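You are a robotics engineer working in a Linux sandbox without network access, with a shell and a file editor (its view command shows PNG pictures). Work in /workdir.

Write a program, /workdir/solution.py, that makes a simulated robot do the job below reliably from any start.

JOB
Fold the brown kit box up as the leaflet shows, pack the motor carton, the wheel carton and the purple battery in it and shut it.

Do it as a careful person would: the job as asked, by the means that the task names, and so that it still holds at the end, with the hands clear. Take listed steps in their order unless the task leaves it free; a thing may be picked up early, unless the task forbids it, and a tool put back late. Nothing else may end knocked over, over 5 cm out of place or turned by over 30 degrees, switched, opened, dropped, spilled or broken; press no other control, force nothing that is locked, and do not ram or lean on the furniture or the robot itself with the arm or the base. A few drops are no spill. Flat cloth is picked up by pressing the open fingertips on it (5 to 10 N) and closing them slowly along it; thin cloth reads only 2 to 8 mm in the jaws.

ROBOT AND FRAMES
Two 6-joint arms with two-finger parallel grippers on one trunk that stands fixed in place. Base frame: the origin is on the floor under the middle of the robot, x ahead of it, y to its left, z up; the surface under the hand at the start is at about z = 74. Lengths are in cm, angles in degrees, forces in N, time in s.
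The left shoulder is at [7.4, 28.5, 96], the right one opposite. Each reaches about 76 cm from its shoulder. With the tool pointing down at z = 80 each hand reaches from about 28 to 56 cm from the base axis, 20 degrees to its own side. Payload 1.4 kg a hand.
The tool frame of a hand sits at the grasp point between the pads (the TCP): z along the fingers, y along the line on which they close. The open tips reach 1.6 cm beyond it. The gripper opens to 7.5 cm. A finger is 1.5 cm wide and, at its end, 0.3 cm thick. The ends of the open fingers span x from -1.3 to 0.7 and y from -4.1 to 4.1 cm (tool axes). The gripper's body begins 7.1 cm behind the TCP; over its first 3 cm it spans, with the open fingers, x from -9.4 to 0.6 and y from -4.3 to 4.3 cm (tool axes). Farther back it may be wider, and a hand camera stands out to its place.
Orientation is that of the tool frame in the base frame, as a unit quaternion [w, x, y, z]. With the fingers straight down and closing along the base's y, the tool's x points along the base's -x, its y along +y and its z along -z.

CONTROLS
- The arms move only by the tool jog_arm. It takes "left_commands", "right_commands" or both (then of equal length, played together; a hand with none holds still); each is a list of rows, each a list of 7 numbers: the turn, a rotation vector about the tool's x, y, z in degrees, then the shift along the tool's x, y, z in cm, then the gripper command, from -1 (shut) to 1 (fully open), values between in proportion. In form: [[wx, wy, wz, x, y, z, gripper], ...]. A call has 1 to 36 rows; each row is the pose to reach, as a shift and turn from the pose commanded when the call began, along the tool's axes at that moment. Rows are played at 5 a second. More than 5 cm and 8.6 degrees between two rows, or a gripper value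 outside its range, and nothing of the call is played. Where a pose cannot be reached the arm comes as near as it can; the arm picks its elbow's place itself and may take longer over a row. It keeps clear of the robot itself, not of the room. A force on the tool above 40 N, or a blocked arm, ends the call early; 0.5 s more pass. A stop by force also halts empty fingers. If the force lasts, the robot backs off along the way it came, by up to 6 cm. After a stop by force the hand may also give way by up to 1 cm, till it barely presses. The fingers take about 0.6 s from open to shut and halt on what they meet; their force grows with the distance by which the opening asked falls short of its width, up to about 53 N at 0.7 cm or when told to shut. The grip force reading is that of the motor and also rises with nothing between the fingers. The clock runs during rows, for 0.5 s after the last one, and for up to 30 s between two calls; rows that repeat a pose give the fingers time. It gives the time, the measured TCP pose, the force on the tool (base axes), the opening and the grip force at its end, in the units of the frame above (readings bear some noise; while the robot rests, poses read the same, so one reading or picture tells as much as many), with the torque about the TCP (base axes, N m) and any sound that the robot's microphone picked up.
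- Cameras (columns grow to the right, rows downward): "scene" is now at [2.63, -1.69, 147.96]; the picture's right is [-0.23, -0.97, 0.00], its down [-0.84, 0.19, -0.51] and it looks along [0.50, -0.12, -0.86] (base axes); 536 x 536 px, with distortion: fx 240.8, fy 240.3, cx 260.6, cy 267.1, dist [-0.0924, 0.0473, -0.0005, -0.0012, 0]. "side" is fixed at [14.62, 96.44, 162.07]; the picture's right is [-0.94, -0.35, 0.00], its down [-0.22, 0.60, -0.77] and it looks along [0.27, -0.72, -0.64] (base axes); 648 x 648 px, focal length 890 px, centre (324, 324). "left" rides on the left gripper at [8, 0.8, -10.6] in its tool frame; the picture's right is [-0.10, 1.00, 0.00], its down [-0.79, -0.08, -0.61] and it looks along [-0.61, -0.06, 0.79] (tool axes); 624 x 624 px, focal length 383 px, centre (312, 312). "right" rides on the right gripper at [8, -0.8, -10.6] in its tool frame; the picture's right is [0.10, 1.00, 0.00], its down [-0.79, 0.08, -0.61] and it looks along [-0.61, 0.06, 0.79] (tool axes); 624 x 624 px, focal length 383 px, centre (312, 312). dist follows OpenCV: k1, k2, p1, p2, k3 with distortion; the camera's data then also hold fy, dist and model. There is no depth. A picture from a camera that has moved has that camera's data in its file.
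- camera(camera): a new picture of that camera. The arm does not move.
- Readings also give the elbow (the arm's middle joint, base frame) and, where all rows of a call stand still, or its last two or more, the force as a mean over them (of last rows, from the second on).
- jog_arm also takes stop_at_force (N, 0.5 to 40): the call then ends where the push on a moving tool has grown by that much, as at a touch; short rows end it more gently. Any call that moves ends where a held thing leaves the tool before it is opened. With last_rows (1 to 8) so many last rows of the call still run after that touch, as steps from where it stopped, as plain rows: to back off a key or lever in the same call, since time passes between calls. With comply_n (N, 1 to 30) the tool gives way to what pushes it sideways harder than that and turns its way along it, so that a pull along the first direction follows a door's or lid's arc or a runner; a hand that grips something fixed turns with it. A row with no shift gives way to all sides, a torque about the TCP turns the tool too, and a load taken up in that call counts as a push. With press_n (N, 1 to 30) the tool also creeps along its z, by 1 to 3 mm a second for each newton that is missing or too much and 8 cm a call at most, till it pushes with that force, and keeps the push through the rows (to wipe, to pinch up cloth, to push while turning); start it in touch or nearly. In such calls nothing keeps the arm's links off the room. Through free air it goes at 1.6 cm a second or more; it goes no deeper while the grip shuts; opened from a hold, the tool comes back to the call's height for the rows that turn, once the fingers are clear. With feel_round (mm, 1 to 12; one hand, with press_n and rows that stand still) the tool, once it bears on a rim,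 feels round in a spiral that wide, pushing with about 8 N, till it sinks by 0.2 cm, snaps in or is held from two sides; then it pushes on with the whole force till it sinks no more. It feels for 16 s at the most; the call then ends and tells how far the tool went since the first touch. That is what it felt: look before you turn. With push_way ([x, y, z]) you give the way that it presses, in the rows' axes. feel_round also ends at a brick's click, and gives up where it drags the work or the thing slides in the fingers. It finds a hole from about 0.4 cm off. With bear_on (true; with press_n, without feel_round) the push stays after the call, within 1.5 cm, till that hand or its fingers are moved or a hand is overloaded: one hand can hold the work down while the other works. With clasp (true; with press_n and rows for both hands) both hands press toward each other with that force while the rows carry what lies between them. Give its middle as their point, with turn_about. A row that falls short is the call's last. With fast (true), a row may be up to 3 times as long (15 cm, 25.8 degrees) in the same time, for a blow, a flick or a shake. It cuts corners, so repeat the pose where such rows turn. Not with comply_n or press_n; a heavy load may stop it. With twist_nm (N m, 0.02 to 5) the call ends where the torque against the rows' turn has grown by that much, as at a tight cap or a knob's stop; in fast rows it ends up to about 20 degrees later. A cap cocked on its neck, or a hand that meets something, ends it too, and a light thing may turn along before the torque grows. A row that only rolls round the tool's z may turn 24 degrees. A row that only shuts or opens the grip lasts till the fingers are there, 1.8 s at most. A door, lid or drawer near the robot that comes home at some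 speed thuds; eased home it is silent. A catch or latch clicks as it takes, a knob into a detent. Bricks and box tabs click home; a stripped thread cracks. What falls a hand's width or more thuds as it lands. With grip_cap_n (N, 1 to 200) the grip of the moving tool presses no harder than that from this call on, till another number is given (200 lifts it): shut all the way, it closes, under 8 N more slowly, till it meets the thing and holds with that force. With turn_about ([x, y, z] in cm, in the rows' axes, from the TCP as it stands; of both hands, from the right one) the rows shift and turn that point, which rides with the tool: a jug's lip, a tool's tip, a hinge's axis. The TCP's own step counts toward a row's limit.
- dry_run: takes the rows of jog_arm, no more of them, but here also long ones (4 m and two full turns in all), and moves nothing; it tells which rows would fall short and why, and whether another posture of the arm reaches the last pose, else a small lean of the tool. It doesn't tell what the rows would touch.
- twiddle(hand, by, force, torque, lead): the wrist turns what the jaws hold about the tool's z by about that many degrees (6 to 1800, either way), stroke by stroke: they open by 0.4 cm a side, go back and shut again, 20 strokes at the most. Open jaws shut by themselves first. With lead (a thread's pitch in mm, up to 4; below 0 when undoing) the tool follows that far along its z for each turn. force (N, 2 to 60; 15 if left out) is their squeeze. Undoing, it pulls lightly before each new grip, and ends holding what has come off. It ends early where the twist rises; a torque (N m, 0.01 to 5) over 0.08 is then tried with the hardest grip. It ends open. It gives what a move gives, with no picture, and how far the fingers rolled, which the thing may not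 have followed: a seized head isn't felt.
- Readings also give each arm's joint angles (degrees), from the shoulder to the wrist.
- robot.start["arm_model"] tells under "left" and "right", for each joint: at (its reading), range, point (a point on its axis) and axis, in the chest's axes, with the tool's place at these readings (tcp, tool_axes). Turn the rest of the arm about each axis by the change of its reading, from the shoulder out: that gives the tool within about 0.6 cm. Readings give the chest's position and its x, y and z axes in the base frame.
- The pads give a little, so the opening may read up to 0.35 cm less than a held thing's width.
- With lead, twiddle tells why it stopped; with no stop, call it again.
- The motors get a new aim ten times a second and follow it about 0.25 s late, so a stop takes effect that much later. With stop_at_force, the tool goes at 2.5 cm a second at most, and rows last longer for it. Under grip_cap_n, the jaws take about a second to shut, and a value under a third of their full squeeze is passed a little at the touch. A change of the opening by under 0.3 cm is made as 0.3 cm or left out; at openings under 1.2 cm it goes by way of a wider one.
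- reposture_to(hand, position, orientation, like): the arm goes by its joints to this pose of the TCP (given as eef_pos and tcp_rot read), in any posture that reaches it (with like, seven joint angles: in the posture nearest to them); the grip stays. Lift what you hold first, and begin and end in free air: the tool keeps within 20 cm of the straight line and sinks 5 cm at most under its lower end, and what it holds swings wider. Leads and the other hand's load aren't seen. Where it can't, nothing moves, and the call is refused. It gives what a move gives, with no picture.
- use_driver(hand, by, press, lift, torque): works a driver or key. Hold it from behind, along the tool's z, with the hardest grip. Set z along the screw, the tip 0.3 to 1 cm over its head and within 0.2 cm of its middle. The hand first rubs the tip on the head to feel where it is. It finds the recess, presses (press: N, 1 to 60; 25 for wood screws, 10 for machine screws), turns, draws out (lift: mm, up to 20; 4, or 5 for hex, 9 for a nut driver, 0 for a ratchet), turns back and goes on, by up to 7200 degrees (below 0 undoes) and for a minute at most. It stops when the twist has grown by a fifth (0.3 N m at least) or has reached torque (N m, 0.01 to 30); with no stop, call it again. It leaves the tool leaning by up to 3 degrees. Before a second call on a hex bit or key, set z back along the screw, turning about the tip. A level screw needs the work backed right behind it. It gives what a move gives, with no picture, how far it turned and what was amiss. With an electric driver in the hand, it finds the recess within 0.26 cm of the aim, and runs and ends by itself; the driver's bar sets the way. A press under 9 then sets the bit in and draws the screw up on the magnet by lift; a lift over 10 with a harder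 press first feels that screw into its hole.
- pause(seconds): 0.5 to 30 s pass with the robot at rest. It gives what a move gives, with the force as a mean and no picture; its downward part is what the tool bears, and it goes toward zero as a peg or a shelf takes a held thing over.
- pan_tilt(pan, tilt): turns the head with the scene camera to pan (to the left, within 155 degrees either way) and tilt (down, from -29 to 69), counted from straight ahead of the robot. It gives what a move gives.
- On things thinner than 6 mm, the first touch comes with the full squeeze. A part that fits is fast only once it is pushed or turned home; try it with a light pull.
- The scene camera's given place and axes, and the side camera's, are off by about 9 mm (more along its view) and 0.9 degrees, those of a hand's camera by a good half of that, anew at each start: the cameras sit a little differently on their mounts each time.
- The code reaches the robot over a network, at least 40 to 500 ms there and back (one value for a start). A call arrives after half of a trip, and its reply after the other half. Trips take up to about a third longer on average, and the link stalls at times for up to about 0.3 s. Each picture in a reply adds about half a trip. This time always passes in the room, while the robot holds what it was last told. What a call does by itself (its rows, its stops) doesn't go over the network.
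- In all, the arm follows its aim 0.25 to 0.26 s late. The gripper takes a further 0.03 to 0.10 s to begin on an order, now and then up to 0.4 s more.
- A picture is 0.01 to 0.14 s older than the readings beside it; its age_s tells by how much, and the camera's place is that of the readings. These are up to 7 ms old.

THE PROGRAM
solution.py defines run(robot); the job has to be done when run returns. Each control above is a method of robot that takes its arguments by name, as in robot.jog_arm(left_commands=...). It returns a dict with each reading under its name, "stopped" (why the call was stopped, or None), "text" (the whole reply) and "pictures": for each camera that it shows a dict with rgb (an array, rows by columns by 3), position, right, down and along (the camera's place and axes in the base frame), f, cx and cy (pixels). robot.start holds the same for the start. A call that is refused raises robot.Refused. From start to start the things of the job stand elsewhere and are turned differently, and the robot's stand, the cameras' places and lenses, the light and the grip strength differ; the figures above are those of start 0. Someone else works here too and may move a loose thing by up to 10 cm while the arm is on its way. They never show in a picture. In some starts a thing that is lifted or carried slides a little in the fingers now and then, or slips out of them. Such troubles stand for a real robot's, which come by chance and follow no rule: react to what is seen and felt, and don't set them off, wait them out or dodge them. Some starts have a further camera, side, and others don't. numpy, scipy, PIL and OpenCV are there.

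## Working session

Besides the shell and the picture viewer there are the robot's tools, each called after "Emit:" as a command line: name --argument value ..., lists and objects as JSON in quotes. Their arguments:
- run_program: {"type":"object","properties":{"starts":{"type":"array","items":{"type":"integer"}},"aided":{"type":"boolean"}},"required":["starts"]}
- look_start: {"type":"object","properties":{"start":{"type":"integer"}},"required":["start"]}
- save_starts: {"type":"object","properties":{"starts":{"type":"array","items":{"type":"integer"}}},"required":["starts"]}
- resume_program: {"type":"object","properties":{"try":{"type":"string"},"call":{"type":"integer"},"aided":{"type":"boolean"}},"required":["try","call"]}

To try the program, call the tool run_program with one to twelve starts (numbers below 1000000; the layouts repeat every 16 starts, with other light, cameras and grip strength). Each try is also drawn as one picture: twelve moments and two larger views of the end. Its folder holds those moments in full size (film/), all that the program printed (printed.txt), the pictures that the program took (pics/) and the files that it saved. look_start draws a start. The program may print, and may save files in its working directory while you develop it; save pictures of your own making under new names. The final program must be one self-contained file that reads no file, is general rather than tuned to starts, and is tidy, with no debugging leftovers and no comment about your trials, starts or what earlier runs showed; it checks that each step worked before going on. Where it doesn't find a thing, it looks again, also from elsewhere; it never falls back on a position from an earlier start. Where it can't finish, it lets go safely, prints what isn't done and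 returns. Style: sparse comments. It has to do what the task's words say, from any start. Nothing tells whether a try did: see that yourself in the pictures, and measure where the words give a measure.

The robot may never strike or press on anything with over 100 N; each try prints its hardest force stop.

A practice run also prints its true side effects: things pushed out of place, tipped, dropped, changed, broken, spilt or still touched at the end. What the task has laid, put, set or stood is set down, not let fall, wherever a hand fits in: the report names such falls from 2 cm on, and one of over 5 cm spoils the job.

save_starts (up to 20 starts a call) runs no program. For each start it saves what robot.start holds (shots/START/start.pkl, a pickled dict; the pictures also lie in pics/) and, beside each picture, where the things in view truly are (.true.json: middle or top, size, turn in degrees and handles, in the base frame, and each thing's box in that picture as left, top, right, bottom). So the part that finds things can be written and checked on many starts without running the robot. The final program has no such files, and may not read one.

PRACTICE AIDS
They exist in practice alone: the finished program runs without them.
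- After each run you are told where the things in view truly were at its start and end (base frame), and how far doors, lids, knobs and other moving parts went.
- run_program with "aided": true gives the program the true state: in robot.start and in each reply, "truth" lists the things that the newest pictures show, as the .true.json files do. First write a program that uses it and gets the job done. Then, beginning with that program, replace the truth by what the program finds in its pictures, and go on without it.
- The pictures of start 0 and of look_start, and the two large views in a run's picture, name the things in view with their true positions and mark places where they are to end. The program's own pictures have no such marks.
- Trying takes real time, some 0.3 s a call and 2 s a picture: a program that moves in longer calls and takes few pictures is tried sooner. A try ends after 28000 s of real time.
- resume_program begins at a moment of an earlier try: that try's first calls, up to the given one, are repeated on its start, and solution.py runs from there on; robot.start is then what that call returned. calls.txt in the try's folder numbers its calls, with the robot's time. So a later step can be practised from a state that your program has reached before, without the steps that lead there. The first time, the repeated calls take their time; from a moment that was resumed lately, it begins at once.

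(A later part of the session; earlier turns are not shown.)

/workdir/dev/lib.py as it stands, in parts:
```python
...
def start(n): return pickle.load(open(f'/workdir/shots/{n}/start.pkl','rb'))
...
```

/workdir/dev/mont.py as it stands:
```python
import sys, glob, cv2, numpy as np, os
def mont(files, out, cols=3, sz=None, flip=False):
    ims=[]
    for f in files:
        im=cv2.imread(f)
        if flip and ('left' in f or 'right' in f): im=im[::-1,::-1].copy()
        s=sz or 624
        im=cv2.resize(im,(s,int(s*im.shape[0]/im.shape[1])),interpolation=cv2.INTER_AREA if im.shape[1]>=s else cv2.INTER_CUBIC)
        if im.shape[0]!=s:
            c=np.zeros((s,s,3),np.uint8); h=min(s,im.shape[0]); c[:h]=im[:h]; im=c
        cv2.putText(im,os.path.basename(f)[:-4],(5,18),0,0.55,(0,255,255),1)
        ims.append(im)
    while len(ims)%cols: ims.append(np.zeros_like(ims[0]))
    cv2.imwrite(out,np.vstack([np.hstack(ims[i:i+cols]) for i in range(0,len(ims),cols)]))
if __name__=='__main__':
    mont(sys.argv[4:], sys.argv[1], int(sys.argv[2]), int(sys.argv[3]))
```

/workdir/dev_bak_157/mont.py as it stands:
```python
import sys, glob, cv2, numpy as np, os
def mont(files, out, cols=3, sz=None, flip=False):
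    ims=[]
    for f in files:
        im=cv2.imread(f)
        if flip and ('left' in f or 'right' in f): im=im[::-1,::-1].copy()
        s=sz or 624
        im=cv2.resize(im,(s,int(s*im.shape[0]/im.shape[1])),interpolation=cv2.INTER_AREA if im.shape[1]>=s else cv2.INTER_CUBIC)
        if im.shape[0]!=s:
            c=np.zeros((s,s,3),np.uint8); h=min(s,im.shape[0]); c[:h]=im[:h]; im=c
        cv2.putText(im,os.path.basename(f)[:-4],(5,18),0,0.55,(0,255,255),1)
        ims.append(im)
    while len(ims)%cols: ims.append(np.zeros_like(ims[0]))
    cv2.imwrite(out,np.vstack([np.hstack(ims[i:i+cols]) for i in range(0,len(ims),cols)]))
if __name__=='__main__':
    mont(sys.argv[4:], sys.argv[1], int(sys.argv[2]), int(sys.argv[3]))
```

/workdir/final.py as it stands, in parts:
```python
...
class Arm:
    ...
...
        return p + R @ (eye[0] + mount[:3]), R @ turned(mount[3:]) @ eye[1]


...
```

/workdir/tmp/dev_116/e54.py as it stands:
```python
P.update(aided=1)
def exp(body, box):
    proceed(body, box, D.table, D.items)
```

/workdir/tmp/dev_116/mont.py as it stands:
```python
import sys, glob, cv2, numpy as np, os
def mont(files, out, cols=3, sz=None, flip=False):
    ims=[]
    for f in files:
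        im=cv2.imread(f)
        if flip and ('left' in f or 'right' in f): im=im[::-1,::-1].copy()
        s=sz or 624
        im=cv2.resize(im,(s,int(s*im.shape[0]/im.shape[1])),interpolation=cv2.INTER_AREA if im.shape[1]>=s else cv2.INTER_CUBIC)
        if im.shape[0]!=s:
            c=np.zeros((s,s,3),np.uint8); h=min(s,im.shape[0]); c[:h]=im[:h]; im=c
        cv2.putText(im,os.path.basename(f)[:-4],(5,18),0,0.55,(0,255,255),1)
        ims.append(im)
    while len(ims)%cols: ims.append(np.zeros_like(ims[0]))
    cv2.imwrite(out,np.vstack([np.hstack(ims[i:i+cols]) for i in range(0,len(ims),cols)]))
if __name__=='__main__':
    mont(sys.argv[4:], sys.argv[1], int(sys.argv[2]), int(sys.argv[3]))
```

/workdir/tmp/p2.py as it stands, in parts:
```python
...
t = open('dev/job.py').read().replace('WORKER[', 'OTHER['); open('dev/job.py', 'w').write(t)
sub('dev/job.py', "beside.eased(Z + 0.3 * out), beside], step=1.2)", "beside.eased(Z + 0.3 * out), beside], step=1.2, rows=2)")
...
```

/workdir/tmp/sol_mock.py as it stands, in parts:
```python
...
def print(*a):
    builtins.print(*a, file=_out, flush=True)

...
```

```bash
cd /workdir && head -3 runs/163_start1005/calls.txt | cut -c1-300; grep -n -i "short\|stop" runs/163_start1005/calls.txt | cut -c1-300 | head; ls runs/163_start1005/pics | grep png | sed -n '100,170p' | tr '\n' ' '
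```

```text
1 1.8 s reposture_to
2 3.1 s reposture_to
3 3.5 s camera
385_left.png 386_right.png 387_scene.png 389_left.png 390_right.png 406_left.png 407_right.png 408_scene.png 410_left.png 411_right.png 426_left.png 427_right.png 428_scene.png 430_left.png 431_right.png 433_right.png 439_left.png 440_right.png 441_scene.png 443_left.png 444_right.png 446_right.png 449_left.png 450_right.png 451_scene.png 453_left.png 454_right.png 456_right.png 459_left.png 460_right.png 461_scene.png 463_left.png 464_right.png 466_right.png 474_left.png 475_right.png 476_scene.png 478_left.png 479_right.png 481_right.png 489_left.png 490_right.png 491_scene.png 493_left.png 494_right.png 496_right.png 498_right.png 507_left.png 508_right.png 509_scene.png 511_left.png 512_right.png 526_left.png 527_right.png 528_scene.png 530_left.png 531_right.png 
```

```bash
cd /workdir && P=runs/163_start1005/pics; python3 dev/mont.py tmp/m.png 4 330 $P/456_right.png $P/461_scene.png $P/464_right.png $P/466_right.png $P/476_scene.png $P/479_right.png $P/481_right.png $P/491_scene.png $P/433_right.png $P/441_scene.png $P/446_right.png $P/451_scene.png; sed -n '390,470p' runs/163_start1005/calls.txt | awk '{printf "%s:%s ", $1,$4}'
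```

```text
390:jog_arm 391:camera 392:jog_arm 393:jog_arm 394:reposture_to 395:reposture_to 396:jog_arm 397:camera 398:camera 399:camera 400:jog_arm 401:camera 402:camera 403:jog_arm 404:camera 405:jog_arm 406:jog_arm 407:camera 408:camera 409:camera 410:jog_arm 411:camera 412:camera 413:jog_arm 414:camera 415:jog_arm 416:jog_arm 417:camera 418:camera 419:camera 420:jog_arm 421:camera 422:camera 423:jog_arm 424:camera 425:jog_arm 426:jog_arm 427:jog_arm 428:jog_arm 429:jog_arm 430:jog_arm 431:jog_arm 432:camera 433:camera 434:camera 435:jog_arm 436:camera 437:camera 438:jog_arm 439:camera 440:jog_arm 441:jog_arm 442:jog_arm 443:jog_arm 444:jog_arm 445:jog_arm 446:jog_arm 447:camera 448:camera 449:camera 450:jog_arm 451:camera 452:camera 453:jog_arm 454:camera 455:jog_arm 456:camera 457:jog_arm 458:jog_arm 459:jog_arm 460:jog_arm 461:jog_arm 462:jog_arm 463:jog_arm 464:jog_arm 465:camera 466:camera 467:camera 468:jog_arm 469:camera 470:camera 
```

View /workdir/tmp/m.png

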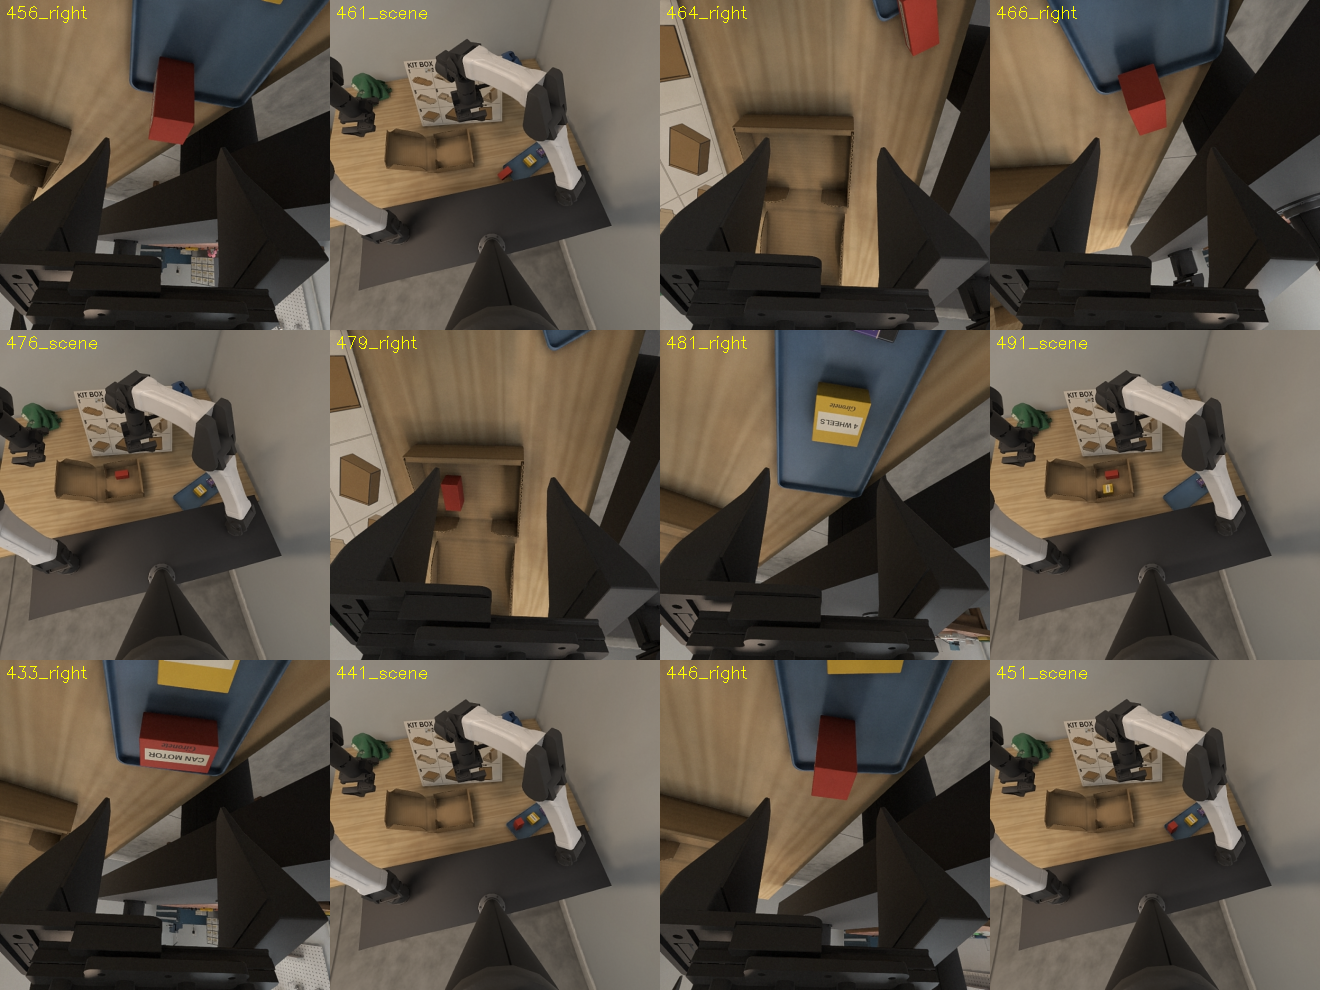

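```bash
cd /workdir && sed -n 1,297p dev/body.py
```

```text
TABLE = 74.0
OPEN = 7.5
TIP = V(0, 0, 1.6)
SLACK = V(0.26, 1.25, 0.76, 0.71, 0.70, 0.63)  # degrees that friction keeps each joint short of its command
STIFF = V(80, 80, 80, 10, 10, 10)  # N m per radian
BULK = V(1.8, 1.8, 1.8, 1.8, 3, 4.5, 3.5, 3.7, 4, 5, 3.5)
STAND = V(16, 89.3)  # front and top of the plate that the arms stand on
MAST = V(3, 5)  # half depth and half width of the post that bears the head
FLEX = 0.1  # share of a joint's give under load that its reading does not show


class Trouble(Exception):
    pass


class Aim:
    """A true pose of the tool, given by the place p of its point `at`, with the opening and the force to exert
    there."""
    def __init__(self, p, R, gap=0.0, F=(0, 0, 0), at=TIP):
        self.p, self.R, self.gap, self.F, self.at = np.array(p, float), R, gap, np.array(F, float), np.array(at, float)

    @property
    def tcp(self):
        return self.p - self.R @ self.at

    def but(self, **changes):
        return Aim(**{**vars(self), **changes})

    def on(self, at):
        return self.but(p=self.tcp + self.R @ at, at=at)

    def shifted(self, *d):
        return self.but(p=self.p + np.ravel(d))

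    def eased(self, shift=0.0):
        return self.but(p=self.p + shift, F=np.zeros(3))

    def about(self, point, axis, degrees):
        turn = rot(axis, degrees)
        return self.but(p=point + turn @ (self.p - point), R=turn @ self.R)

    def towards(self, other, t):
        mix = lambda a, b: a + (b - a) * t
        return Aim(mix(self.p, other.p), self.R @ turned(rotvec(self.R.T @ other.R) * t),
                   mix(self.gap, other.gap), mix(self.F, other.F), mix(self.at, other.at))


class Arm:
    """One arm, with the measured errors of its joints and of its camera's mount."""
    def __init__(self, name, reading):
        self.name = name
        self.offset, self.mount, self.blind, self.table = np.zeros(6), np.zeros(6), False, None
        self.slack, self.sag, self.lags = SLACK.copy(), np.zeros(6), []
        self.read(reading)
        self.rest()
        self.lens = self.eye(View(reading['pictures'][name]))[0]

    def read(self, reading):
        q = ik(self.name, np.array(reading[self.name + '_eef_pos'], float), quat_R(reading[self.name + '_tcp_rot']))
        self.q = np.delete(reading[self.name + '_joint angles'], 2) if q is None else q
        self.gap = reading[self.name + '_finger_gap']

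    def rest(self):
        self.sent, self.way, self.unsure = self.q, np.zeros(6), True
        self.aim = Aim(*fk(self.name, self.q + self.offset), self.gap, at=np.zeros(3)).on(TIP)

    def strain(self):
        """Degrees by which the load keeps each joint from its command."""
        return self.sent + self.sag - self.q - self.way * self.slack

    def pose(self):
        return fk(self.name, self.q + self.offset - FLEX * self.strain())

    def place(self, at=None):
        p, R = self.pose()
        return p + R @ (self.aim.at if at is None else at)

    def joints(self, aim):
        q = ik(self.name, aim.tcp, aim.R)
        return None if q is None else q - self.offset

    def room(self, aim):
        """Degrees left to the nearest joint limit."""
        q = self.joints(aim)
        return -99.0 if q is None else min((q - LIMITS[:, 0]).min(), (LIMITS[:, 1] - q).min())

    def margin(self, aim):
        """The room in the joints, or less if camera or wrist come near the robot itself, the leaflet or the wall."""
        room = self.room(aim)
        if room < 1:
            return room - 50
        balls = self.bulk(aim)
        gaps = np.minimum(*(np.linalg.norm(np.maximum(beyond, 0), axis=1)
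                            for beyond in (balls[:, ::2] - STAND, abs(balls[:, :2]) - MAST)))
        if self.table:
            gaps = np.minimum(gaps, self.table.clearance(balls))
        return min(room, 4 * (gaps - BULK).min())

    def free(self, aim, room=6):
        return self.margin(aim) > room

    def bulk(self, aim):
        """The middles of balls with the radii BULK that stand for fingers, camera, gripper, wrist and forearm."""
        p, axes, (_, elbow, bend, wrist, R) = fk(self.name, self.joints(aim), True)
        fingers = [(x, y * aim.gap, z) for x, z in ((-1.5, -3), (-6, -6)) for y in (-0.5, 0.5)]
        hand = p + np.array(fingers + [(8, 0, -11), (-4.4, 0, -9), (-4.4, 0, -13)]) @ axes.T
        return np.vstack([hand, wrist, wrist + 5.5 * R[:, 2], bend, 0.7 * bend + 0.3 * elbow])

    def reachable(self, aim, room=4):
        """The aim, with the fingers tipped outward, upright or inward as far as the arm needs it."""
        axes = np.cross(aim.p - (6, 30 * SIDE[self.name], 0), Z), np.cross(Z, aim.R[:, 2]) + 1e-6, Y
        best = -50, aim
        for tip, axis in itertools.product(range(25), axes):
            tipped = aim.but(R=rot(axis, tip) @ aim.R)
            margin = self.margin(tipped)
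            if margin > room:
                return tipped
            if margin - tip / 8 > best[0]:
                best = margin - tip / 8, tipped
        return best[1]

    def levers(self, q, at):
        J = jacobian(self.name, q + self.offset)
        return 0.573 * J[:3].T + np.cross(J[3:].T, fk(self.name, q + self.offset)[1] @ at / 100)

    def commands(self, aims):
        """Joint commands that reach the aims against friction and press with their force."""
        before, way, out = self.joints(self.aim), self.way, []
        for aim in (self.reachable(a, 1.5) for a in aims):
            if self.room(aim) < 1.0:
                raise Trouble(f'the {self.name} hand cannot reach {aim.p.round(1)}')
            q = self.joints(aim)
            way, before = np.clip(way + (q - before) / 0.15, -1, 1), q
            push = np.degrees(self.levers(q, aim.at) @ aim.F / STIFF) * (1 + FLEX) if aim.F.any() else 0
            out.append((np.clip(q + way * self.slack - self.sag + push, LIMITS[:, 0] + 0.3, LIMITS[:, 1] - 0.3),
                        way, aim))
        return out

    def learn(self):
        """Refits friction and sag from where the arm has come to rest in free air."""
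        self.lags.append((self.way, self.q - self.sent + self.way * SLACK))
        way, lag = map(np.array, zip(*self.lags[-30:]))
        for j in range(6):
            A = np.c_[-way[:, j], np.ones(len(way))] * (abs(way[:, j, None]) > 0.9)
            more, self.sag[j] = np.linalg.solve(A.T @ A + np.diag([0.7, 1.5]), A.T @ lag[:, j])
            self.slack[j] = SLACK[j] + more

    def eye(self, view):
        """The pose of the view's camera on the tool, by the last readings."""
        p, R = fk(self.name, self.q)
        return R.T @ (view.p - p), R.T @ view.R

    def camera(self, q, eye, offset=None, mount=None):
        p, R = fk(self.name, q + (self.offset if offset is None else offset))
        mount = self.mount if mount is None else mount
        return p + R @ (eye[0] + mount[:3]), R @ turned(mount[3:]) @ eye[1]


class Body:
    def __init__(self, robot):
        self.robot, self.head, self.table, self.clicks, self.gains = robot, None, None, 0, {}
        self.arm = {h: Arm(h, robot.start) for h in HANDS}

    def use(self, table):
        self.table = table
        for arm in self.arm.values():
            arm.table = table

    def call(self, control, **arguments):
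        try:
            reply = getattr(self.robot, control)(**arguments)
        except self.robot.Refused as why:
            raise Trouble(f'{control} was refused: {why}')
        self.clicks += sum(line.count('click') for line in reply['text'].splitlines() if line.startswith('heard'))
        for arm in self.arm.values():
            if arm.name + '_eef_pos' in reply:
                arm.read(reply)
        return reply

    def settle(self, hand, aim):
        """Goes to the aim through free air, and so learns the commanded pose anew."""
        arm = self.arm[hand]
        before, goal = arm.q, arm.joints(aim)
        if goal is None:
            raise Trouble(f'the {hand} hand cannot reach {aim.p.round(1)}')
        p, R = fk(hand, goal)
        self.call('reposture_to', hand=hand, position=p.tolist(), orientation=R_quat(R))
        arm.sent, arm.way, arm.unsure = goal, np.clip((goal - before) / SLACK, -1, 1), False
        arm.aim = Aim(*arm.pose(), arm.aim.gap, at=np.zeros(3)).on(TIP)

    def recover(self, hands=HANDS):
        """Draws the hands back from whatever they touch."""
        hands = [h for h in hands if self.arm[h].unsure or self.arm[h].aim.p[2] < TABLE + 19.5]
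        rows = {h + '_commands': [[0, 0, 0, 0, 0, -back, min(self.arm[h].gap + 1.5, OPEN) / 3.75 - 1]
                                  for back in (0, 0, 2, 4, 6)] for h in hands}
        if rows:
            self.call('jog_arm', **rows, grip_cap_n=200)
        for h in hands:
            arm = self.arm[h]
            for shift in (0, 2, 5), (4, 4, 4), (2, 9, 8):
                arm.rest()
                with contextlib.suppress(Trouble):
                    self.settle(h, arm.reachable(arm.aim.shifted(V(1, SIDE[h], 1) * shift)))
                    break

    def go(self, step=2.0, turn=4.5, rows=1, hold=0, by_joints=False, **options):
        """Moves the named hands together through an aim or a list of aims each."""
        goals = {h: options.pop(h) for h in HANDS if h in options}
        goals = {h: [self.arm[h].aim, *map(self.arm[h].reachable, g if isinstance(g, list) else [g])]
                 for h, g in goals.items()}
        paths = {h: [] for h in goals}
        for k in range(max(map(len, goals.values())) - 1):
            legs = {h: (g[min(k, len(g) - 1)], g[min(k + 1, len(g) - 1)]) for h, g in goals.items()}
            n = max(max(np.linalg.norm(b.tcp - a.tcp) / step, np.linalg.norm(rotvec(a.R.T @ b.R)) / turn,
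                        np.linalg.norm(b.F - a.F) / 2.5, rows) for a, b in legs.values())
            for h, (a, b) in legs.items():
                shares = np.linspace(0, 1, math.ceil(n) + 1)[1:]
                if by_joints:
                    q0, q1 = ik(h, a.tcp, a.R), ik(h, b.tcp, b.R)
                    if q1 is None:
                        raise Trouble(f'the {h} hand cannot reach {b.p.round(1)}')
                    paths[h] += [Aim(*fk(h, q0 + (q1 - q0) * t), b.gap, at=np.zeros(3)).on(b.at) for t in shares]
                else:
                    paths[h] += [a.towards(b, t) for t in shares]
        return self.play({h: p + p[-1:] * hold for h, p in paths.items()}, **options)

    def play(self, paths, spare=2.0, **options):
        """Plays the aims row by row. If a call ends at card sliding out of the fingers or at a row that falls a little
        short, the rest follows."""
        hands = list(paths)
        now, plan = [(self.arm[h].sent,) for h in hands], []
        for k, row in enumerate(zip(*[self.arm[h].commands(paths[h]) for h in hands])):
            poses = [(fk(h, a[0]), fk(h, b[0])) for h, a, b in zip(hands, now, row)]
            n = math.ceil(max(max(np.linalg.norm(a[0] - b[0]) / 4.6, np.linalg.norm(rotvec(a[1].T @ b[1])) / 8.0, 1)
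                              for a, b in poses))
            plan += [(k, [(a[0] + (b[0] - a[0]) * (i + 1) / n, *b[1:]) for a, b in zip(now, row)]) for i in range(n)]
            now = row
        size = math.ceil(len(plan) / math.ceil(len(plan) / 36))
        for first in range(0, len(plan), size):
            numbers, part = zip(*plan[first:first + size])
            commands = {}
            for k, h in enumerate(hands):
                p0, R0 = fk(h, self.arm[h].sent)
                rows = [(*fk(h, row[k][0]), row[k][2].gap) for row in part]
                commands[h + '_commands'] = [[*rotvec(R0.T @ R).tolist(), *(R0.T @ (p - p0)).tolist(),
                                              float(np.clip(gap / 3.75 - 1, -1, 1))]
                                             for p, R, gap in rows]
            reply = self.call('jog_arm', **commands, **options)
            slid = re.findall(r'row (\d+).*left the tool', reply['stopped'] or '')
            short = np.array(re.findall(r'row (\d+):[^)]*short by ([\d.]+) cm and ([\d.]+)', reply['text']),
                             float).reshape(-1, 3)
            last = int(min([len(part), *map(int, slid), *short[:, 0]])) - 1
            for h, row in zip(hands, part[last]):
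                self.arm[h].sent, self.arm[h].way, self.arm[h].aim = row
                self.arm[h].unsure |= bool(short.size)
            spare -= np.maximum(short[:, 1],
                                0.2 + short[:, 2] / 8).sum() if short.size else 9 * ('out of reach' in reply['text'])
            if reply['stopped'] or spare < 0:
                paths = {h: paths.get(h, [arm.aim] * len(paths[hands[0]])) for h, arm in self.arm.items()}
                for arm in self.arm.values():
                    arm.rest()
                if spare < 0 or not slid:
                    raise Trouble(reply['stopped'] or 'a move fell short')
            if slid or short.size:
                return self.play({h: p[numbers[last] + 1:] or p[-1:] for h, p in paths.items()}, spare, **options)
        return reply

    def swing(self, **goals):
        self.go(step=3.0, turn=5.5, hold=2, by_joints=True, **goals)
        for h in goals:
            arm = self.arm[h]
            if arm.unsure or abs(arm.strain()).max() > 2:
                self.settle(h, arm.aim)
            else:
                arm.learn()

    def view(self, camera):
        """A picture from a camera that has come to rest."""
        arm = self.arm.get(camera)
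        for _ in range(5):
            view = View(self.call('camera', camera=camera)['pictures'][camera])
            if not arm or np.linalg.norm(arm.eye(view)[0] - arm.lens) < 0.4:
                break
            self.call('pause', seconds=3)
        if camera not in self.gains:
            self.gains[camera] = balance(view)
        cardish(view, self.gains[camera])
        view.arm, view.blind = arm, np.array(arm.blind if arm else False)
        view.free *= ~view.blind
        if arm:
            view.q, view.eye = arm.q, arm.eye(view)
            view.p, view.R = arm.camera(view.q, view.eye)
        elif self.head:
            view.p, view.R = self.head
        return view
```

```bash
cd /workdir && cat dev/debug.py dev/e54.py mk.py; sed -n '386,400p' runs/163_start1005/calls.txt
```

```text
import builtins, pickle, time, base64, zlib, traceback
np.set_printoptions(suppress=True, linewidth=220, precision=2)
_out = open('out.txt', 'w')
def print(*a):
    builtins.print(*a, file=_out, flush=True)

class D:
    T, fresh, log, pics, calls, clock, last, cps = {}, [], [], [], 0, 0.0, None, {}

def _back():
    t = D.T['brown kit box']
    q = (V(*D.T['lid']['centre']) - t['centre']) @ rot(Z, t['yaw']) @ rot(X, t['tilt'])
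    def miss(b):
        R, o = frames({'back wall': b, 'lid': D.T['lid']['now']})['lid']
        return np.linalg.norm((R @ V(0, 21.625, 0.15) + o - (0, 0, 0.15) - q)[1:])
    D.T['back wall'] = dict(D.T.get('back wall', {}), now=float(min(np.arange(-45, 100, 0.5), key=miss)))

def _note(r):
    for t in r.get('truth') or []:
        D.T[t['name'].replace('brown kit box ', '')] = t
    D.fresh = [t['name'].replace('brown kit box ', '') for t in r.get('truth') or []]
    if 'brown kit box' in D.fresh:
        _sides()
        if 'lid' in D.fresh and 'back wall' not in D.fresh: _back(); D.fresh.append('back wall')
    if 'clock' in r: D.clock = r['clock']
    if 'left_eef_pos' in r: D.last = r

_call = Body.call
def _logged(s, control, **kw):
    r = _call(s, control, **kw)
    D.calls += 1
    _note(r)
    D.log.append((D.calls, control, {k: v for k, v in r.items() if k not in ('pictures', 'truth', 'text')}))
    if control == 'camera' and D.mock: D.pics.append({})
    elif control == 'camera':
        pic = dict(r['pictures'][kw['camera']]); pic['rgb'] = cv2.imencode('.png', pic['rgb'], [cv2.IMWRITE_PNG_COMPRESSION, 1])[1]
        with open('pics.pkl', 'ab') as f:
            D.pics.append(dict(call=D.calls, cam=kw['camera'], at=f.tell())); pickle.dump((pic, np.packbits(getattr(s.arm.get(kw['camera']), 'blind', False))), f)
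    else:
        for line in r['text'].split('\n'):
            k = line.split(':')[0]
            if not (k.startswith(('left_', 'right_', 'chest', 'head', 'clock')) or 'joints allow' in k or 'so far' in k):
                print('   !!', D.calls, line)
    return r
Body.call = _logged

def _force(self):
    torque = STIFF * np.radians(self.strain())
    w = 1 / (STIFF * np.radians(self.slack))
    return np.linalg.lstsq(self.levers(self.q, self.aim.at) * w[:, None], torque * w, rcond=None)[0]
Arm.force = _force

def _sides():
    t = D.T['brown kit box']; R = rot(Z, t['yaw']) @ rot(X, t['tilt'] * (t['tilt'] > 1.5))
    for side, sg in (('left', -1), ('right', 1)):
        for e in (' front ear', ' back ear'):
            if side + ' side' not in D.fresh and side + e in D.fresh:
                q, a = (V(*D.T[side + e]['pivot']) - t['centre']) @ R, V(*D.T[side + e]['axis']) @ R
                a = a * np.sign(a[0] * (q[0] - sg * 9.15) + a[2] * q[2])
                D.T[side + ' side'] = dict(now=math.degrees(math.atan2(a[2], sg * a[0]))); D.fresh.append(side + ' side')

def true_box(box):
    t = D.T['brown kit box']
    tilt = t['tilt'] if t['tilt'] > 1.5 else 0
    box.move(*(V(*t['centre']) + rot(Z, t['yaw']) @ V(0, 8.8 * (1 - cos(tilt)) + 0.15 * sin(tilt), 0))[:2], t['yaw'], tilt)
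    for n in NAMES[1:]:
        if n in D.fresh and 'now' in D.T[n]: box.angles[n] = D.T[n]['now']

SHORT = {n: ''.join(w[0] for w in n.split()).upper() for n in NAMES}
SHORT.update({'lid': 'LID', 'lid flap': 'FLAP'})
def state(body, box, tag='', *hands):
    t = D.T.get('brown kit box')
    msg = f"[{D.calls} {D.clock:.0f}s] {tag}:"
    if t:
        d = box.local(V(*t['centre']) + (*D.gauge[:2], 0))
        msg += f" box {d[0]:.1f} {d[1]:.1f} {d[2]:.1f} y{(t['yaw'] + D.gauge[2] - box.place[2] + 180) % 360 - 180:.0f} t{t['tilt']:.0f} | " + ' '.join(f"{SHORT[n]} {D.T[n]['now']:.0f}" for n in NAMES if n in D.fresh and not (box.angles['inner wall'] > 85 and n in LOCKED and abs(D.T[n]['now'] - LOCKED[n]) < 4) and 'now' in D.T[n] and abs(D.T[n]['now']) > 2.5)
    f = lambda v: ','.join(f'{x:.1f}' for x in v)
    for h in hands:
        a = body.arm[h]
        msg += f" | {h[0]} {f(box.local(a.place()))} e {f((a.place() - a.aim.p) @ box.R)} F {','.join(f'{x:.0f}' for x in a.force() @ box.R)} g {a.gap:.1f}/{D.last[h + '_gripper_force']:.0f}"
    print(msg)
    D.cps[D.calls] = snapshot(body, box)

def snapshot(body, box):
    arms = {h: dict(vars(a), aim=dict(vars(a.aim)), table=None, blind=np.packbits(a.blind)) for h, a in body.arm.items()}
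    return zlib.compress(pickle.dumps(dict(arms=arms, box=vars(box), calls=D.calls, T=D.T, gauge=D.gauge, clicks=body.clicks, head=body.head, gains=body.gains, table=D.table and vars(D.table), items=[vars(i) for i in D.items])), 1)

def restore(robot):
    S = pickle.loads(zlib.decompress(base64.b64decode(SAVED)))
    body = Body.__new__(Body); body.robot = robot; body.arm = {}; body.head = S.get('head'); body.clicks = S.get('clicks', 0); body.gains = S.get('gains', {c: np.ones(3) for c in ('left', 'right', 'scene')})
    for h, d in S['arms'].items():
        a = body.arm[h] = Arm.__new__(Arm); a.unsure = True; a.blind = False; a.table = None; a.lens = V(7.96, 0.78 * SIDE[h], -10.67); vars(a).update(d); a.aim = Aim(**d['aim'])
        if getattr(a.blind, 'dtype', 0) == np.uint8: a.blind = np.unpackbits(a.blind).reshape(624, 624) > 0 if len(a.blind) > 1 else False
    box = Box(0, 0, 0); vars(box).update(S['box']); box.tries = collections.Counter(box.tries)
    D.calls, D.T, D.gauge = S['calls'], S['T'], S.get('gauge', np.zeros(3))
    D.table = Table.__new__(Table); vars(D.table).update(S.get('table') or dict(edge=23, things=np.zeros((0, 2))))
    if not hasattr(D.table, 'foot'): D.table.foot = np.full(len(Table.ys), D.table.things[D.table.things[:, 1] > 0, 0].min(initial=61))
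    if len(D.table.foot) < len(Table.ys): D.table.foot = np.r_[D.table.foot, np.full(len(Table.ys) - len(D.table.foot), 200)]
    body.use(D.table)
    D.items = [Item(n) for n in ITEMS]
    for i, d in zip(D.items, S.get('items', ())): vars(i).update(d)
    if 'lid' in D.T: _back()
    if type(robot).__name__ == 'Mock': robot.resume(body, D.T)
    return body, box

def begin(robot):
    body = Body(robot)
    if MOCK(body): body.gains = {c: np.ones(3) for c in ('left', 'right', 'scene')}
    D.items = [Item(n) for n in ITEMS]
    if MOCK(body):
        for h in HANDS: body.settle(h, PARKED[h])
        box = Box(0, 0, 0); true_box(box); D.table = Table.__new__(Table); vars(D.table).update(robot.table)
        body.use(D.table)
    else:
        box = survey(body); D.table = body.table
        print('edge', D.table.edge, 'end', D.table.end, 'foot', D.table.foot[60::20], [a.offset.round(1) for a in body.arm.values()])
    if D.T: t = D.T['brown kit box']; D.gauge = box.place - (*t['centre'][:2], t['yaw']); print('gauge', D.gauge)
    return body, box

def run(robot):
    _note(robot.start); D.mock = type(robot).__name__ == 'Mock'
    D.side = 'side' in robot.start.get('pictures', {}) or globals().get('HAS_SIDE')
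    body = None
    try:
        body, box = restore(robot) if 'SAVED' in globals() else begin(robot)
        if type(robot).__name__ == 'Mock': robot.body, robot.box = body, box
        D.box = box
        exp(body, box)
    except Trouble as e:
        print('FAILED', e, [f'{f.name}:{f.lineno}' for f in traceback.extract_tb(e.__traceback__)][1:4])
        if body: state(body, box, 'at failure', *HANDS)
    finally:
        dump(); import resource; print('peak MB', resource.getrusage(0).ru_maxrss // 1024, 'cpu', round(time.process_time()))

def dump():
    pickle.dump((D.log, D.pics, D.looks), open('log.pkl', 'wb'))
    pickle.dump(D.cps, open('cps.pkl', 'wb'))

MOCK = lambda body: type(body.robot).__name__ == 'Mock'
D.table, D.items, D.looks, D.step, D.gauge = None, [], [], '', np.zeros(3)

def begin_step(body, box, name, arguments, items):
    D.step = name
    box.tries[name] -= 1; D.cps[D.calls] = snapshot(body, box); box.tries[name] += 1
    print(f'## {D.calls} {name}', *[np.round(a, 1) for a in arguments if isinstance(a, (float, int, np.ndarray))])
    if not D.mock: dump()
    return any(name.startswith(k) for k in P.get('stop', ()))

_view = Body.view
def _viewed(s, camera):
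    v = _view(s, camera); v.seen = list(D.fresh); v.index = len(D.pics) - 1; D.pics[-1]['pose'] = v.p, v.R; D.pics[-1]['gains'] = s.gains[camera]
    return v
Body.view = _viewed

def keep(box, kind, views):
    D.fresh = list({n for v in views for n in v.seen})
    D.looks.append(dict(kind=kind, step=D.step, call=D.calls, pics=[v.index for v in views], box=pickle.loads(pickle.dumps(vars(box))), items=[dict(vars(i)) for i in D.items],
                        truth={n: D.T[n] for n in D.fresh}, gauge=D.gauge))

def note_look(body, box, found, quality, views):
    keep(box, 'box', views); D.box = box
    t = found.moved(*found.place)
    if D.T: true_box(t); t.move(*(t.place + D.gauge))
    locked = found.angles['inner wall'] > 85 and t.angles['inner wall'] > 85
    show = lambda n, a, b: f"{SHORT[n]} {a:.0f}" + (f"(TRUE {b:.0f})" if abs(a - b) > 5.5 else '')
    print(f"[{D.calls} {D.clock:.0f}s] look q {quality:.2f} at {found.place.round(1)} moved {(found.place - box.place).round(1)}" + (f" ERR {(found.place - t.place).round(1)}" if off(found, t.place, 1.5, 2) else ''),
          ' '.join(show(n, a, t.angles[n]) for n, a in found.angles.items() if max(abs(a), abs(t.angles[n])) > 5.5 and not (locked and n in LOCKED)))

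def note_item(item, fill, x, size, views):
    if len(views) < 3: keep(D.box, item.name, views)
    t = D.T.get(item.name)
    if len(views) > 2 and not item.laid and (not fill or tuple(size) == ITEMS[item.name]): return
    print(f'     sight {item.name} {fill:.2f}', *([x[:2].round(1), round(20 * x[2]), size if tuple(size) != ITEMS[item.name] else ''] if fill else []), *(['err', (x[:2] - t['centre'][:2] - D.gauge[:2]).round(1), round((20 * x[2] - t['yaw'] - D.gauge[2] + 45) % 90 - 45), 'z', t['foot_top_z'], 't', t['tilt']] if t and fill else []))

_look, _sight = look, Item.sight
def look(body, box, before, trouble):
    if not MOCK(body): return _look(body, box, before, trouble)
    take_views(body, box, (5, -7))
def _sighted(s, views, table):
    if not D.mock: return _sight(s, views, table)
    if s.foot is None and views: t = D.T[s.name]; s.foot, s.yaw = V(*t['centre'][:2], 74.3), t['yaw']
    return 1 if s.foot is not None else 0
Item.sight = _sighted
P.update(aided=1)
def exp(body, box):
    proceed(body, box, D.items)
#!/usr/bin/env python3
# mk.py exp.py [run checkpoint]
import sys, base64, zlib, glob, os, pickle
mods=[m for m in ('kin','model','see','body','sight','look','item','job','pack','main','debug') if os.path.exists(f'/workdir/dev/{m}.py')]
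s=''.join(open(f'/workdir/dev/{m}.py').read() for m in mods)+'\n\n'+open(f'/workdir/dev/{sys.argv[1]}.py').read()
if len(sys.argv)>2:
    d=sorted(glob.glob(f'/workdir/runs/{sys.argv[2]}*'))[0]; k=sys.argv[3]; raw=open(f'{d}/cp_{k}.pkl','rb').read() if os.path.exists(f'{d}/cp_{k}.pkl') else pickle.load(open(f'{d}/cps.pkl','rb'))[int(k) if k.isdigit() else k]
    if raw[:1]==b'x': raw=zlib.decompress(raw)
    n=int(d.split('start')[1])
    s+=f'\nSAVED={base64.b64encode(zlib.compress(raw))!r}\nHAS_SIDE={os.path.exists(d+"/pics/000_side.png") or os.path.exists(f"/workdir/shots/{n}/pics/000_side.png")}\n'
    print('resume',os.path.basename(d),pickle.loads(raw)['calls'])
open('/workdir/solution.py','w').write(s)
386 1091.6 s camera
387 1094.2 s jog_arm
388 1094.6 s camera
389 1095.2 s camera
390 1104.3 s jog_arm
391 1104.7 s camera
392 1107.6 s jog_arm
393 1109.5 s jog_arm
394 1110.6 s reposture_to
395 1111.8 s reposture_to
396 1115.1 s jog_arm
397 1115.5 s camera
398 1116.0 s camera
399 1116.6 s camera
400 1119.2 s jog_arm
```

```bash
cd /workdir && cat > solution.py <<'E'
def run(robot):
    print(robot.start['text'])
    for c in ('right', 'scene', 'left'):
        r = robot.camera(camera=c)
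        print([(t['name'], t['centre'], t['yaw'], t['tilt']) for t in r.get('truth', []) if 'kit' not in t['name']])
E
```

```text
(no output)
```

Emit:
resume_program --try "163_start1005" --call 392 --aided true

```text
start 1005: the program ran to its end; ended at 1110 s after 3 calls; force stops 0; side effects: kit motor is still touched; picture: runs/164_start1005/film.png
truly, at the start (base frame, cm): brown kit box middle [31.2, 11.1, 74.1], turned 12.0 degrees; motor carton middle [24.3, -20.2, 75.9], turned 25.0 degrees; brown kit box inside top [31.2, 11.3, 74.3], turned 12.0 degrees; wheel carton middle [27.2, -27.1, 75.6], turned 25.0 degrees; purple battery middle [30.2, -34.0, 75.2], turned 20.0 degrees; brown kit box left front ear middle [22.3, -2.2, 74.1], turned to -0.0 degrees (shut 90.0, open 0.0); brown kit box front wall middle [33.5, 0.3, 74.1], turned to -0.0 degrees (shut 90.0, open 0.0); brown kit box wall top middle [34.1, -2.4, 74.1], turned to -0.0 degrees (shut 90.0, open 0.0); brown kit box left side middle [19.9, 8.8, 74.1], turned to 0.0 degrees (shut 90.0, open 0.0); brown kit box inner wall middle [34.6, -5.0, 74.1], turned to 0.0 degrees (shut 90.0, open 0.0); brown kit box right front ear middle [44.9, 2.5, 74.1], turned to -0.0 degrees (shut 90.0, open 0.0); blue parts tray middle [27.2, -27.1, 74.6], turned 23.0 degrees; brown kit box right side middle [42.6, 13.5, 74.1], turned to 0.0 degrees (shut 90.0, open 0.0); brown kit box left back ear middle [17.7, 19.5, 74.1], turned to 0.0 degrees (shut 90.0, open 0.0); brown kit box back wall middle [29.0, 22.0, 74.1], turned to -0.0 degrees (shut 90.0, open 0.0); brown kit box right back ear middle [40.3, 24.3, 74.1], turned to 0.0 degrees (shut 90.0, open 0.0)
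truly, at the end (base frame, cm): brown kit box middle [39.3, 8.7, 74.1], turned -2.0 degrees; motor carton middle [25.7, -19.0, 77.5], turned -128.0 degrees; brown kit box inside top [39.4, 8.9, 74.3], turned -2.0 degrees; wheel carton middle [27.2, -27.1, 75.6], turned 25.0 degrees; purple battery middle [30.2, -34.0, 75.2], turned 20.0 degrees; blue parts tray middle [27.2, -27.1, 74.6], turned 23.0 degrees; brown kit box lid flap middle [40.4, 33.7, 88.5], turned to 73.6 degrees (shut 90.0, open 0.0); brown kit box left lid wing middle [31.6, 27.3, 83.4], turned to 94.9 degrees (shut 90.0, open 0.0); brown kit box lid middle [40.1, 27.9, 81.8], turned to 2.8 degrees (shut 90.0, open 0.0); brown kit box right lid wing middle [48.6, 26.7, 83.4], turned to 95.3 degrees (shut 90.0, open 0.0); brown kit box left front ear middle [32.7, 0.6, 76.6], turned to 89.6 degrees (shut 90.0, open 0.0); brown kit box left back ear middle [33.2, 17.2, 76.6], turned to 91.5 degrees (shut 90.0, open 0.0); brown kit box front wall middle [39.0, 0.0, 76.6], turned to 89.4 degrees (shut 90.0, open 0.0); brown kit box wall top middle [39.0, 0.4, 79.0], turned to 82.4 degrees (shut 90.0, open 0.0); brown kit box inner wall middle [39.0, 0.8, 76.7], turned to 96.7 degrees (shut 90.0, open 0.0); brown kit box back wall middle [39.8, 19.4, 75.5], turned to 34.2 degrees (shut 90.0, open 0.0)
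truly, parts that move: brown kit box left front ear turns from 90 (shut) to 0 (open) degrees: -0 at the start, -27.8 to 163.9 on the way, 89.6 at the end; brown kit box front wall turns from 90 (shut) to 0 (open) degrees: -0 at the start, -0.1 to 90.6 on the way, 89.4 at the end; brown kit box wall top turns from 90 (shut) to 0 (open) degrees: -0 at the start, -0 to 97.8 on the way, 82.4 at the end; brown kit box left side turns from 90 (shut) to 0 (open) degrees: 0 at the start, 0 to 148 on the way, 89.1 at the end; brown kit box inner wall turns from 90 (shut) to 0 (open) degrees: 0 at the start, 0 to 110.6 on the way, 96.7 at the end; brown kit box right front ear turns from 90 (shut) to 0 (open) degrees: -0 at the start, -34.5 to 172 on the way, 89.6 at the end; brown kit box right side turns from 90 (shut) to 0 (open) degrees: 0 at the start, 0 to 149.6 on the way, 89.2 at the end; brown kit box left back ear turns from 90 (shut) to 0 (open) degrees: 0 at the start, -27.8 to 170.7 on the way, 91.5 at the end
clock: 1107.6
left_eef_pos: [32.52, 27.31, 99.61]
left_tcp_rot: [0.043, 0.683, 0.729, 0.037]
left_force: [3.3, -1.1, 1.5]
left_moment: [-0.04, 0.08, -0.05]
left_finger_gap: 7.5
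left_gripper_force: 0.0
left_joint angles: [15.6, -4.6, 0.0, 105.6, 72.7, 91.5, -70.7]
left_elbow: [5.89, 30.01, 122.3]
right_eef_pos: [24.36, -20.75, 77.11]
right_tcp_rot: [-0.131, 0.829, -0.494, -0.228]
right_force: [-0.5, -0.3, 2.8]
right_moment: [0.0, 0.12, -0.03]
right_finger_gap: 7.46
right_gripper_force: 0.1
right_joint angles: [14.1, 13.3, 0.0, 145.7, 29.7, 60.6, -106.5]
right_elbow: [13.8, -28.01, 121.7]
right hand out of reach, approached as far as the arm can: row 8 (row 8: the arm would meet the robot's body; short by 0.7 cm and 0.0 degrees)
right joints allow a turn about the tool's z of: [220.0, 0.0]
chest position: [0.0, 0.0, 96.0]
chest axes: [[1.0, 0.0, 0.0], [0.0, 1.0, 0.0], [0.0, 0.0, 1.0]]
head pan, tilt: [-12.1, 68.4]
[('motor carton', [25.7, -19.0, 77.5], -128.0, 90), ('wheel carton', [27.2, -27.1, 75.6], 25.0, 0), ('purple battery', [30.2, -34.0, 75.2], 20.0, 0), ('blue parts tray', [27.2, -27.1, 74.6], 23.0, 0)]
[('motor carton', [25.7, -19.0, 77.5], -128.0, 90), ('wheel carton', [27.2, -27.1, 75.6], 25.0, 0), ('purple battery', [30.2, -34.0, 75.2], 20.0, 0), ('blue parts tray', [27.2, -27.1, 74.6], 23.0, 0)]
[('motor carton', [25.7, -19.0, 77.5], -128.0, 90), ('wheel carton', [27.2, -27.1, 75.6], 25.0, 0), ('purple battery', [30.2, -34.0, 75.2], 20.0, 0), ('blue parts tray', [27.2, -27.1, 74.6], 23.0, 0)]
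```

```bash
cd /workdir && grep -l "gripped 6.2" runs/1[3-6]*/out.txt | while read f; do echo $f; grep -B3 -A2 "gripped 6.2" $f | grep -v "^##\|look" | cut -c1-230 | sed 's/box .*| r/| r/'; done | head -90
```

```text
runs/138_start41/out.txt
     sight motor carton 0.97 [ 37.7 -10.9] 23  err [-0.3 -0.3] 3 z [74.4, 77.4] t 0
[409 1024s] gripped 6.2: | r -2.1,-20.0,1.2 e -0.0,-0.1,-0.3 F -0,0,-1 g 6.2/29
[412 1032s] set: | r 3.3,0.5,1.4 e -0.5,-0.3,-0.0 F 1,0,-2 g 6.2/29
runs/138_start45/out.txt
   !! 384 right hand out of reach, approached as far as the arm can: row 7 (row 7: the arm would meet the robot's body; short by 0.8 cm and 0.0 degrees)
   !! 385 right hand out of reach, approached as far as the arm can: row 1 (row 1: the arm would meet the robot's body; short by 1.1 cm and 0.0 degrees)
   !! 387 stopped in row 1 (right hand): the held thing left the tool; the commanded pose is now the measured one
[388 1007s] gripped 6.2: | r -14.6,-29.7,2.8 e 0.1,0.2,1.4 F 1,3,-21 g 3.0/32
[388 1007s] set: | r -14.6,-29.7,2.8 e 0.1,0.2,1.4 F 1,3,-21 g 3.0/32
pack motor carton: the motor carton is not in the fingers
runs/142_start45/out.txt
     sight motor carton 0.98 [ 24.2 -20.3] 27  err [ 0.  -0.4] 1 z [74.4, 77.4] t 0
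[385 1001s] gripped 6.2: | r -15.2,-29.9,1.4 e -0.2,0.0,-0.3 F 0,-0,2 g 3.0/32
[385 1001s] set: | r -15.2,-29.9,1.4 e -0.2,0.0,-0.3 F 0,-0,2 g 3.0/32
pack motor carton: the motor carton is not in the fingers
runs/145_start51/out.txt
     sight motor carton 0.98 [ 38.5 -21.1] 6  err [-0.5 -0.2] 0 z [74.4, 77.4] t 0
     sight motor carton 0.98 [ 38.4 -21.4] 7  err [-0.6 -0.4] 1 z [74.4, 77.4] t 0
[373 964s] gripped 6.2: | r -1.0,-31.5,1.4 e 0.1,0.0,-0.1 F -0,-0,1 g 6.2/30
[376 973s] set: | r 3.2,0.7,1.4 e -0.6,-0.1,-0.0 F 1,1,-3 g 6.2/31
runs/145_start57/out.txt
     sight motor carton 0.98 [ 37.8 -10.1] 23  err [-0.2 -0.3] 1 z [74.4, 77.4] t 0
[403 1092s] gripped 6.2: | r -1.5,-19.5,1.1 e -0.2,-0.1,-0.4 F -0,-0,2 g 6.2/30
[406 1101s] set: | r 3.4,0.4,1.3 e -0.4,-0.4,-0.1 F 0,0,-2 g 6.2/30
runs/145_start61/out.txt
     sight motor carton 0.98 [ 24.6 -20.2] 26  err [ 0.4 -0.5] 0 z [74.4, 77.4] t 0
[384 1002s] gripped 6.2: | r -15.0,-29.3,1.2 e -0.6,0.1,-0.2 F 0,-1,1 g 6.3/25
[387 1012s] set: | r 3.4,0.4,1.6 e -0.4,-0.4,0.2 F 1,1,-3 g 6.3/26
runs/156_start108/out.txt
     sight motor carton 0.95 [ 41.1 -19.8] 171  err [-0.1 -0.1] 0 z [74.4, 77.4] t 0
     sight motor carton 0.98 [ 41.3 -19.9] 171  err [ 0.  -0.2] 0 z [74.4, 77.4] t 0
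[408 1150s] gripped 6.2: | r 1.9,-29.3,1.3 e -0.1,0.1,-0.2 F 0,-0,1 g 6.2/32
[411 1160s] set: | r 3.3,0.5,1.6 e -0.5,-0.3,0.1 F 1,1,-4 g 6.2/31
runs/156_start109/out.txt
     sight motor carton 0.98 [ 24.6 -20.2] 27  err [ 0.3 -0.3] 2 z [74.4, 77.4] t 0
[421 1125s] gripped 6.2: | r -14.9,-30.2,1.2 e -0.3,-0.2,-0.3 F -0,0,1 g 6.2/26
[424 1135s] set: | r 3.3,0.5,1.7 e -0.5,-0.3,0.2 F 1,1,-3 g 6.2/26
runs/158_start119/out.txt
     sight motor carton 0.98 [ 48.1 -27. ] 144  err [ 0.1 -0.3] 0 z [74.4, 77.4] t 0
[378 1073s] gripped 6.2: | r 8.8,-36.7,1.2 e 0.0,-0.3,-0.2 F 0,1,-1 g 6.2/30
[381 1084s] set: | r 3.3,0.5,1.5 e -0.5,-0.3,0.1 F 1,1,-4 g 6.2/30
runs/158_start121/out.txt
     sight motor carton 0.97 [ 37.7 -10.7] 23  err [-0.3 -0.2] 2 z [74.4, 77.4] t 0
[431 1244s] gripped 6.2: | r -1.7,-20.2,1.3 e -0.1,-0.2,-0.2 F -0,-0,2 g 6.2/28
[434 1254s] set: | r 3.4,0.6,1.6 e -0.4,-0.2,0.1 F 1,1,-4 g 6.2/28
runs/158_start124/out.txt
     sight motor carton 0.98 [ 41.3 -19.5] -8  err [ 0.1 -0. ] 1 z [74.4, 77.4] t 0
[398 1119s] gripped 6.2: | r 1.8,-29.2,1.2 e -0.1,-0.2,-0.2 F -0,0,0 g 6.2/26
[401 1129s] set: | r 3.4,0.8,1.9 e -0.4,-0.0,0.5 F 1,0,-3 g 6.2/30
runs/158_start125/out.txt
     sight motor carton 0.97 [ 24.5 -20.2] 27  err [ 0.1 -0.4] 1 z [74.4, 77.4] t 0
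[386 1062s] gripped 6.2: | r -14.8,-30.5,1.3 e -0.2,-0.1,-0.2 F -0,-0,0 g 6.2/26
[389 1072s] set: | r 3.4,0.5,1.8 e -0.4,-0.3,0.3 F 1,1,-3 g 6.2/27
```

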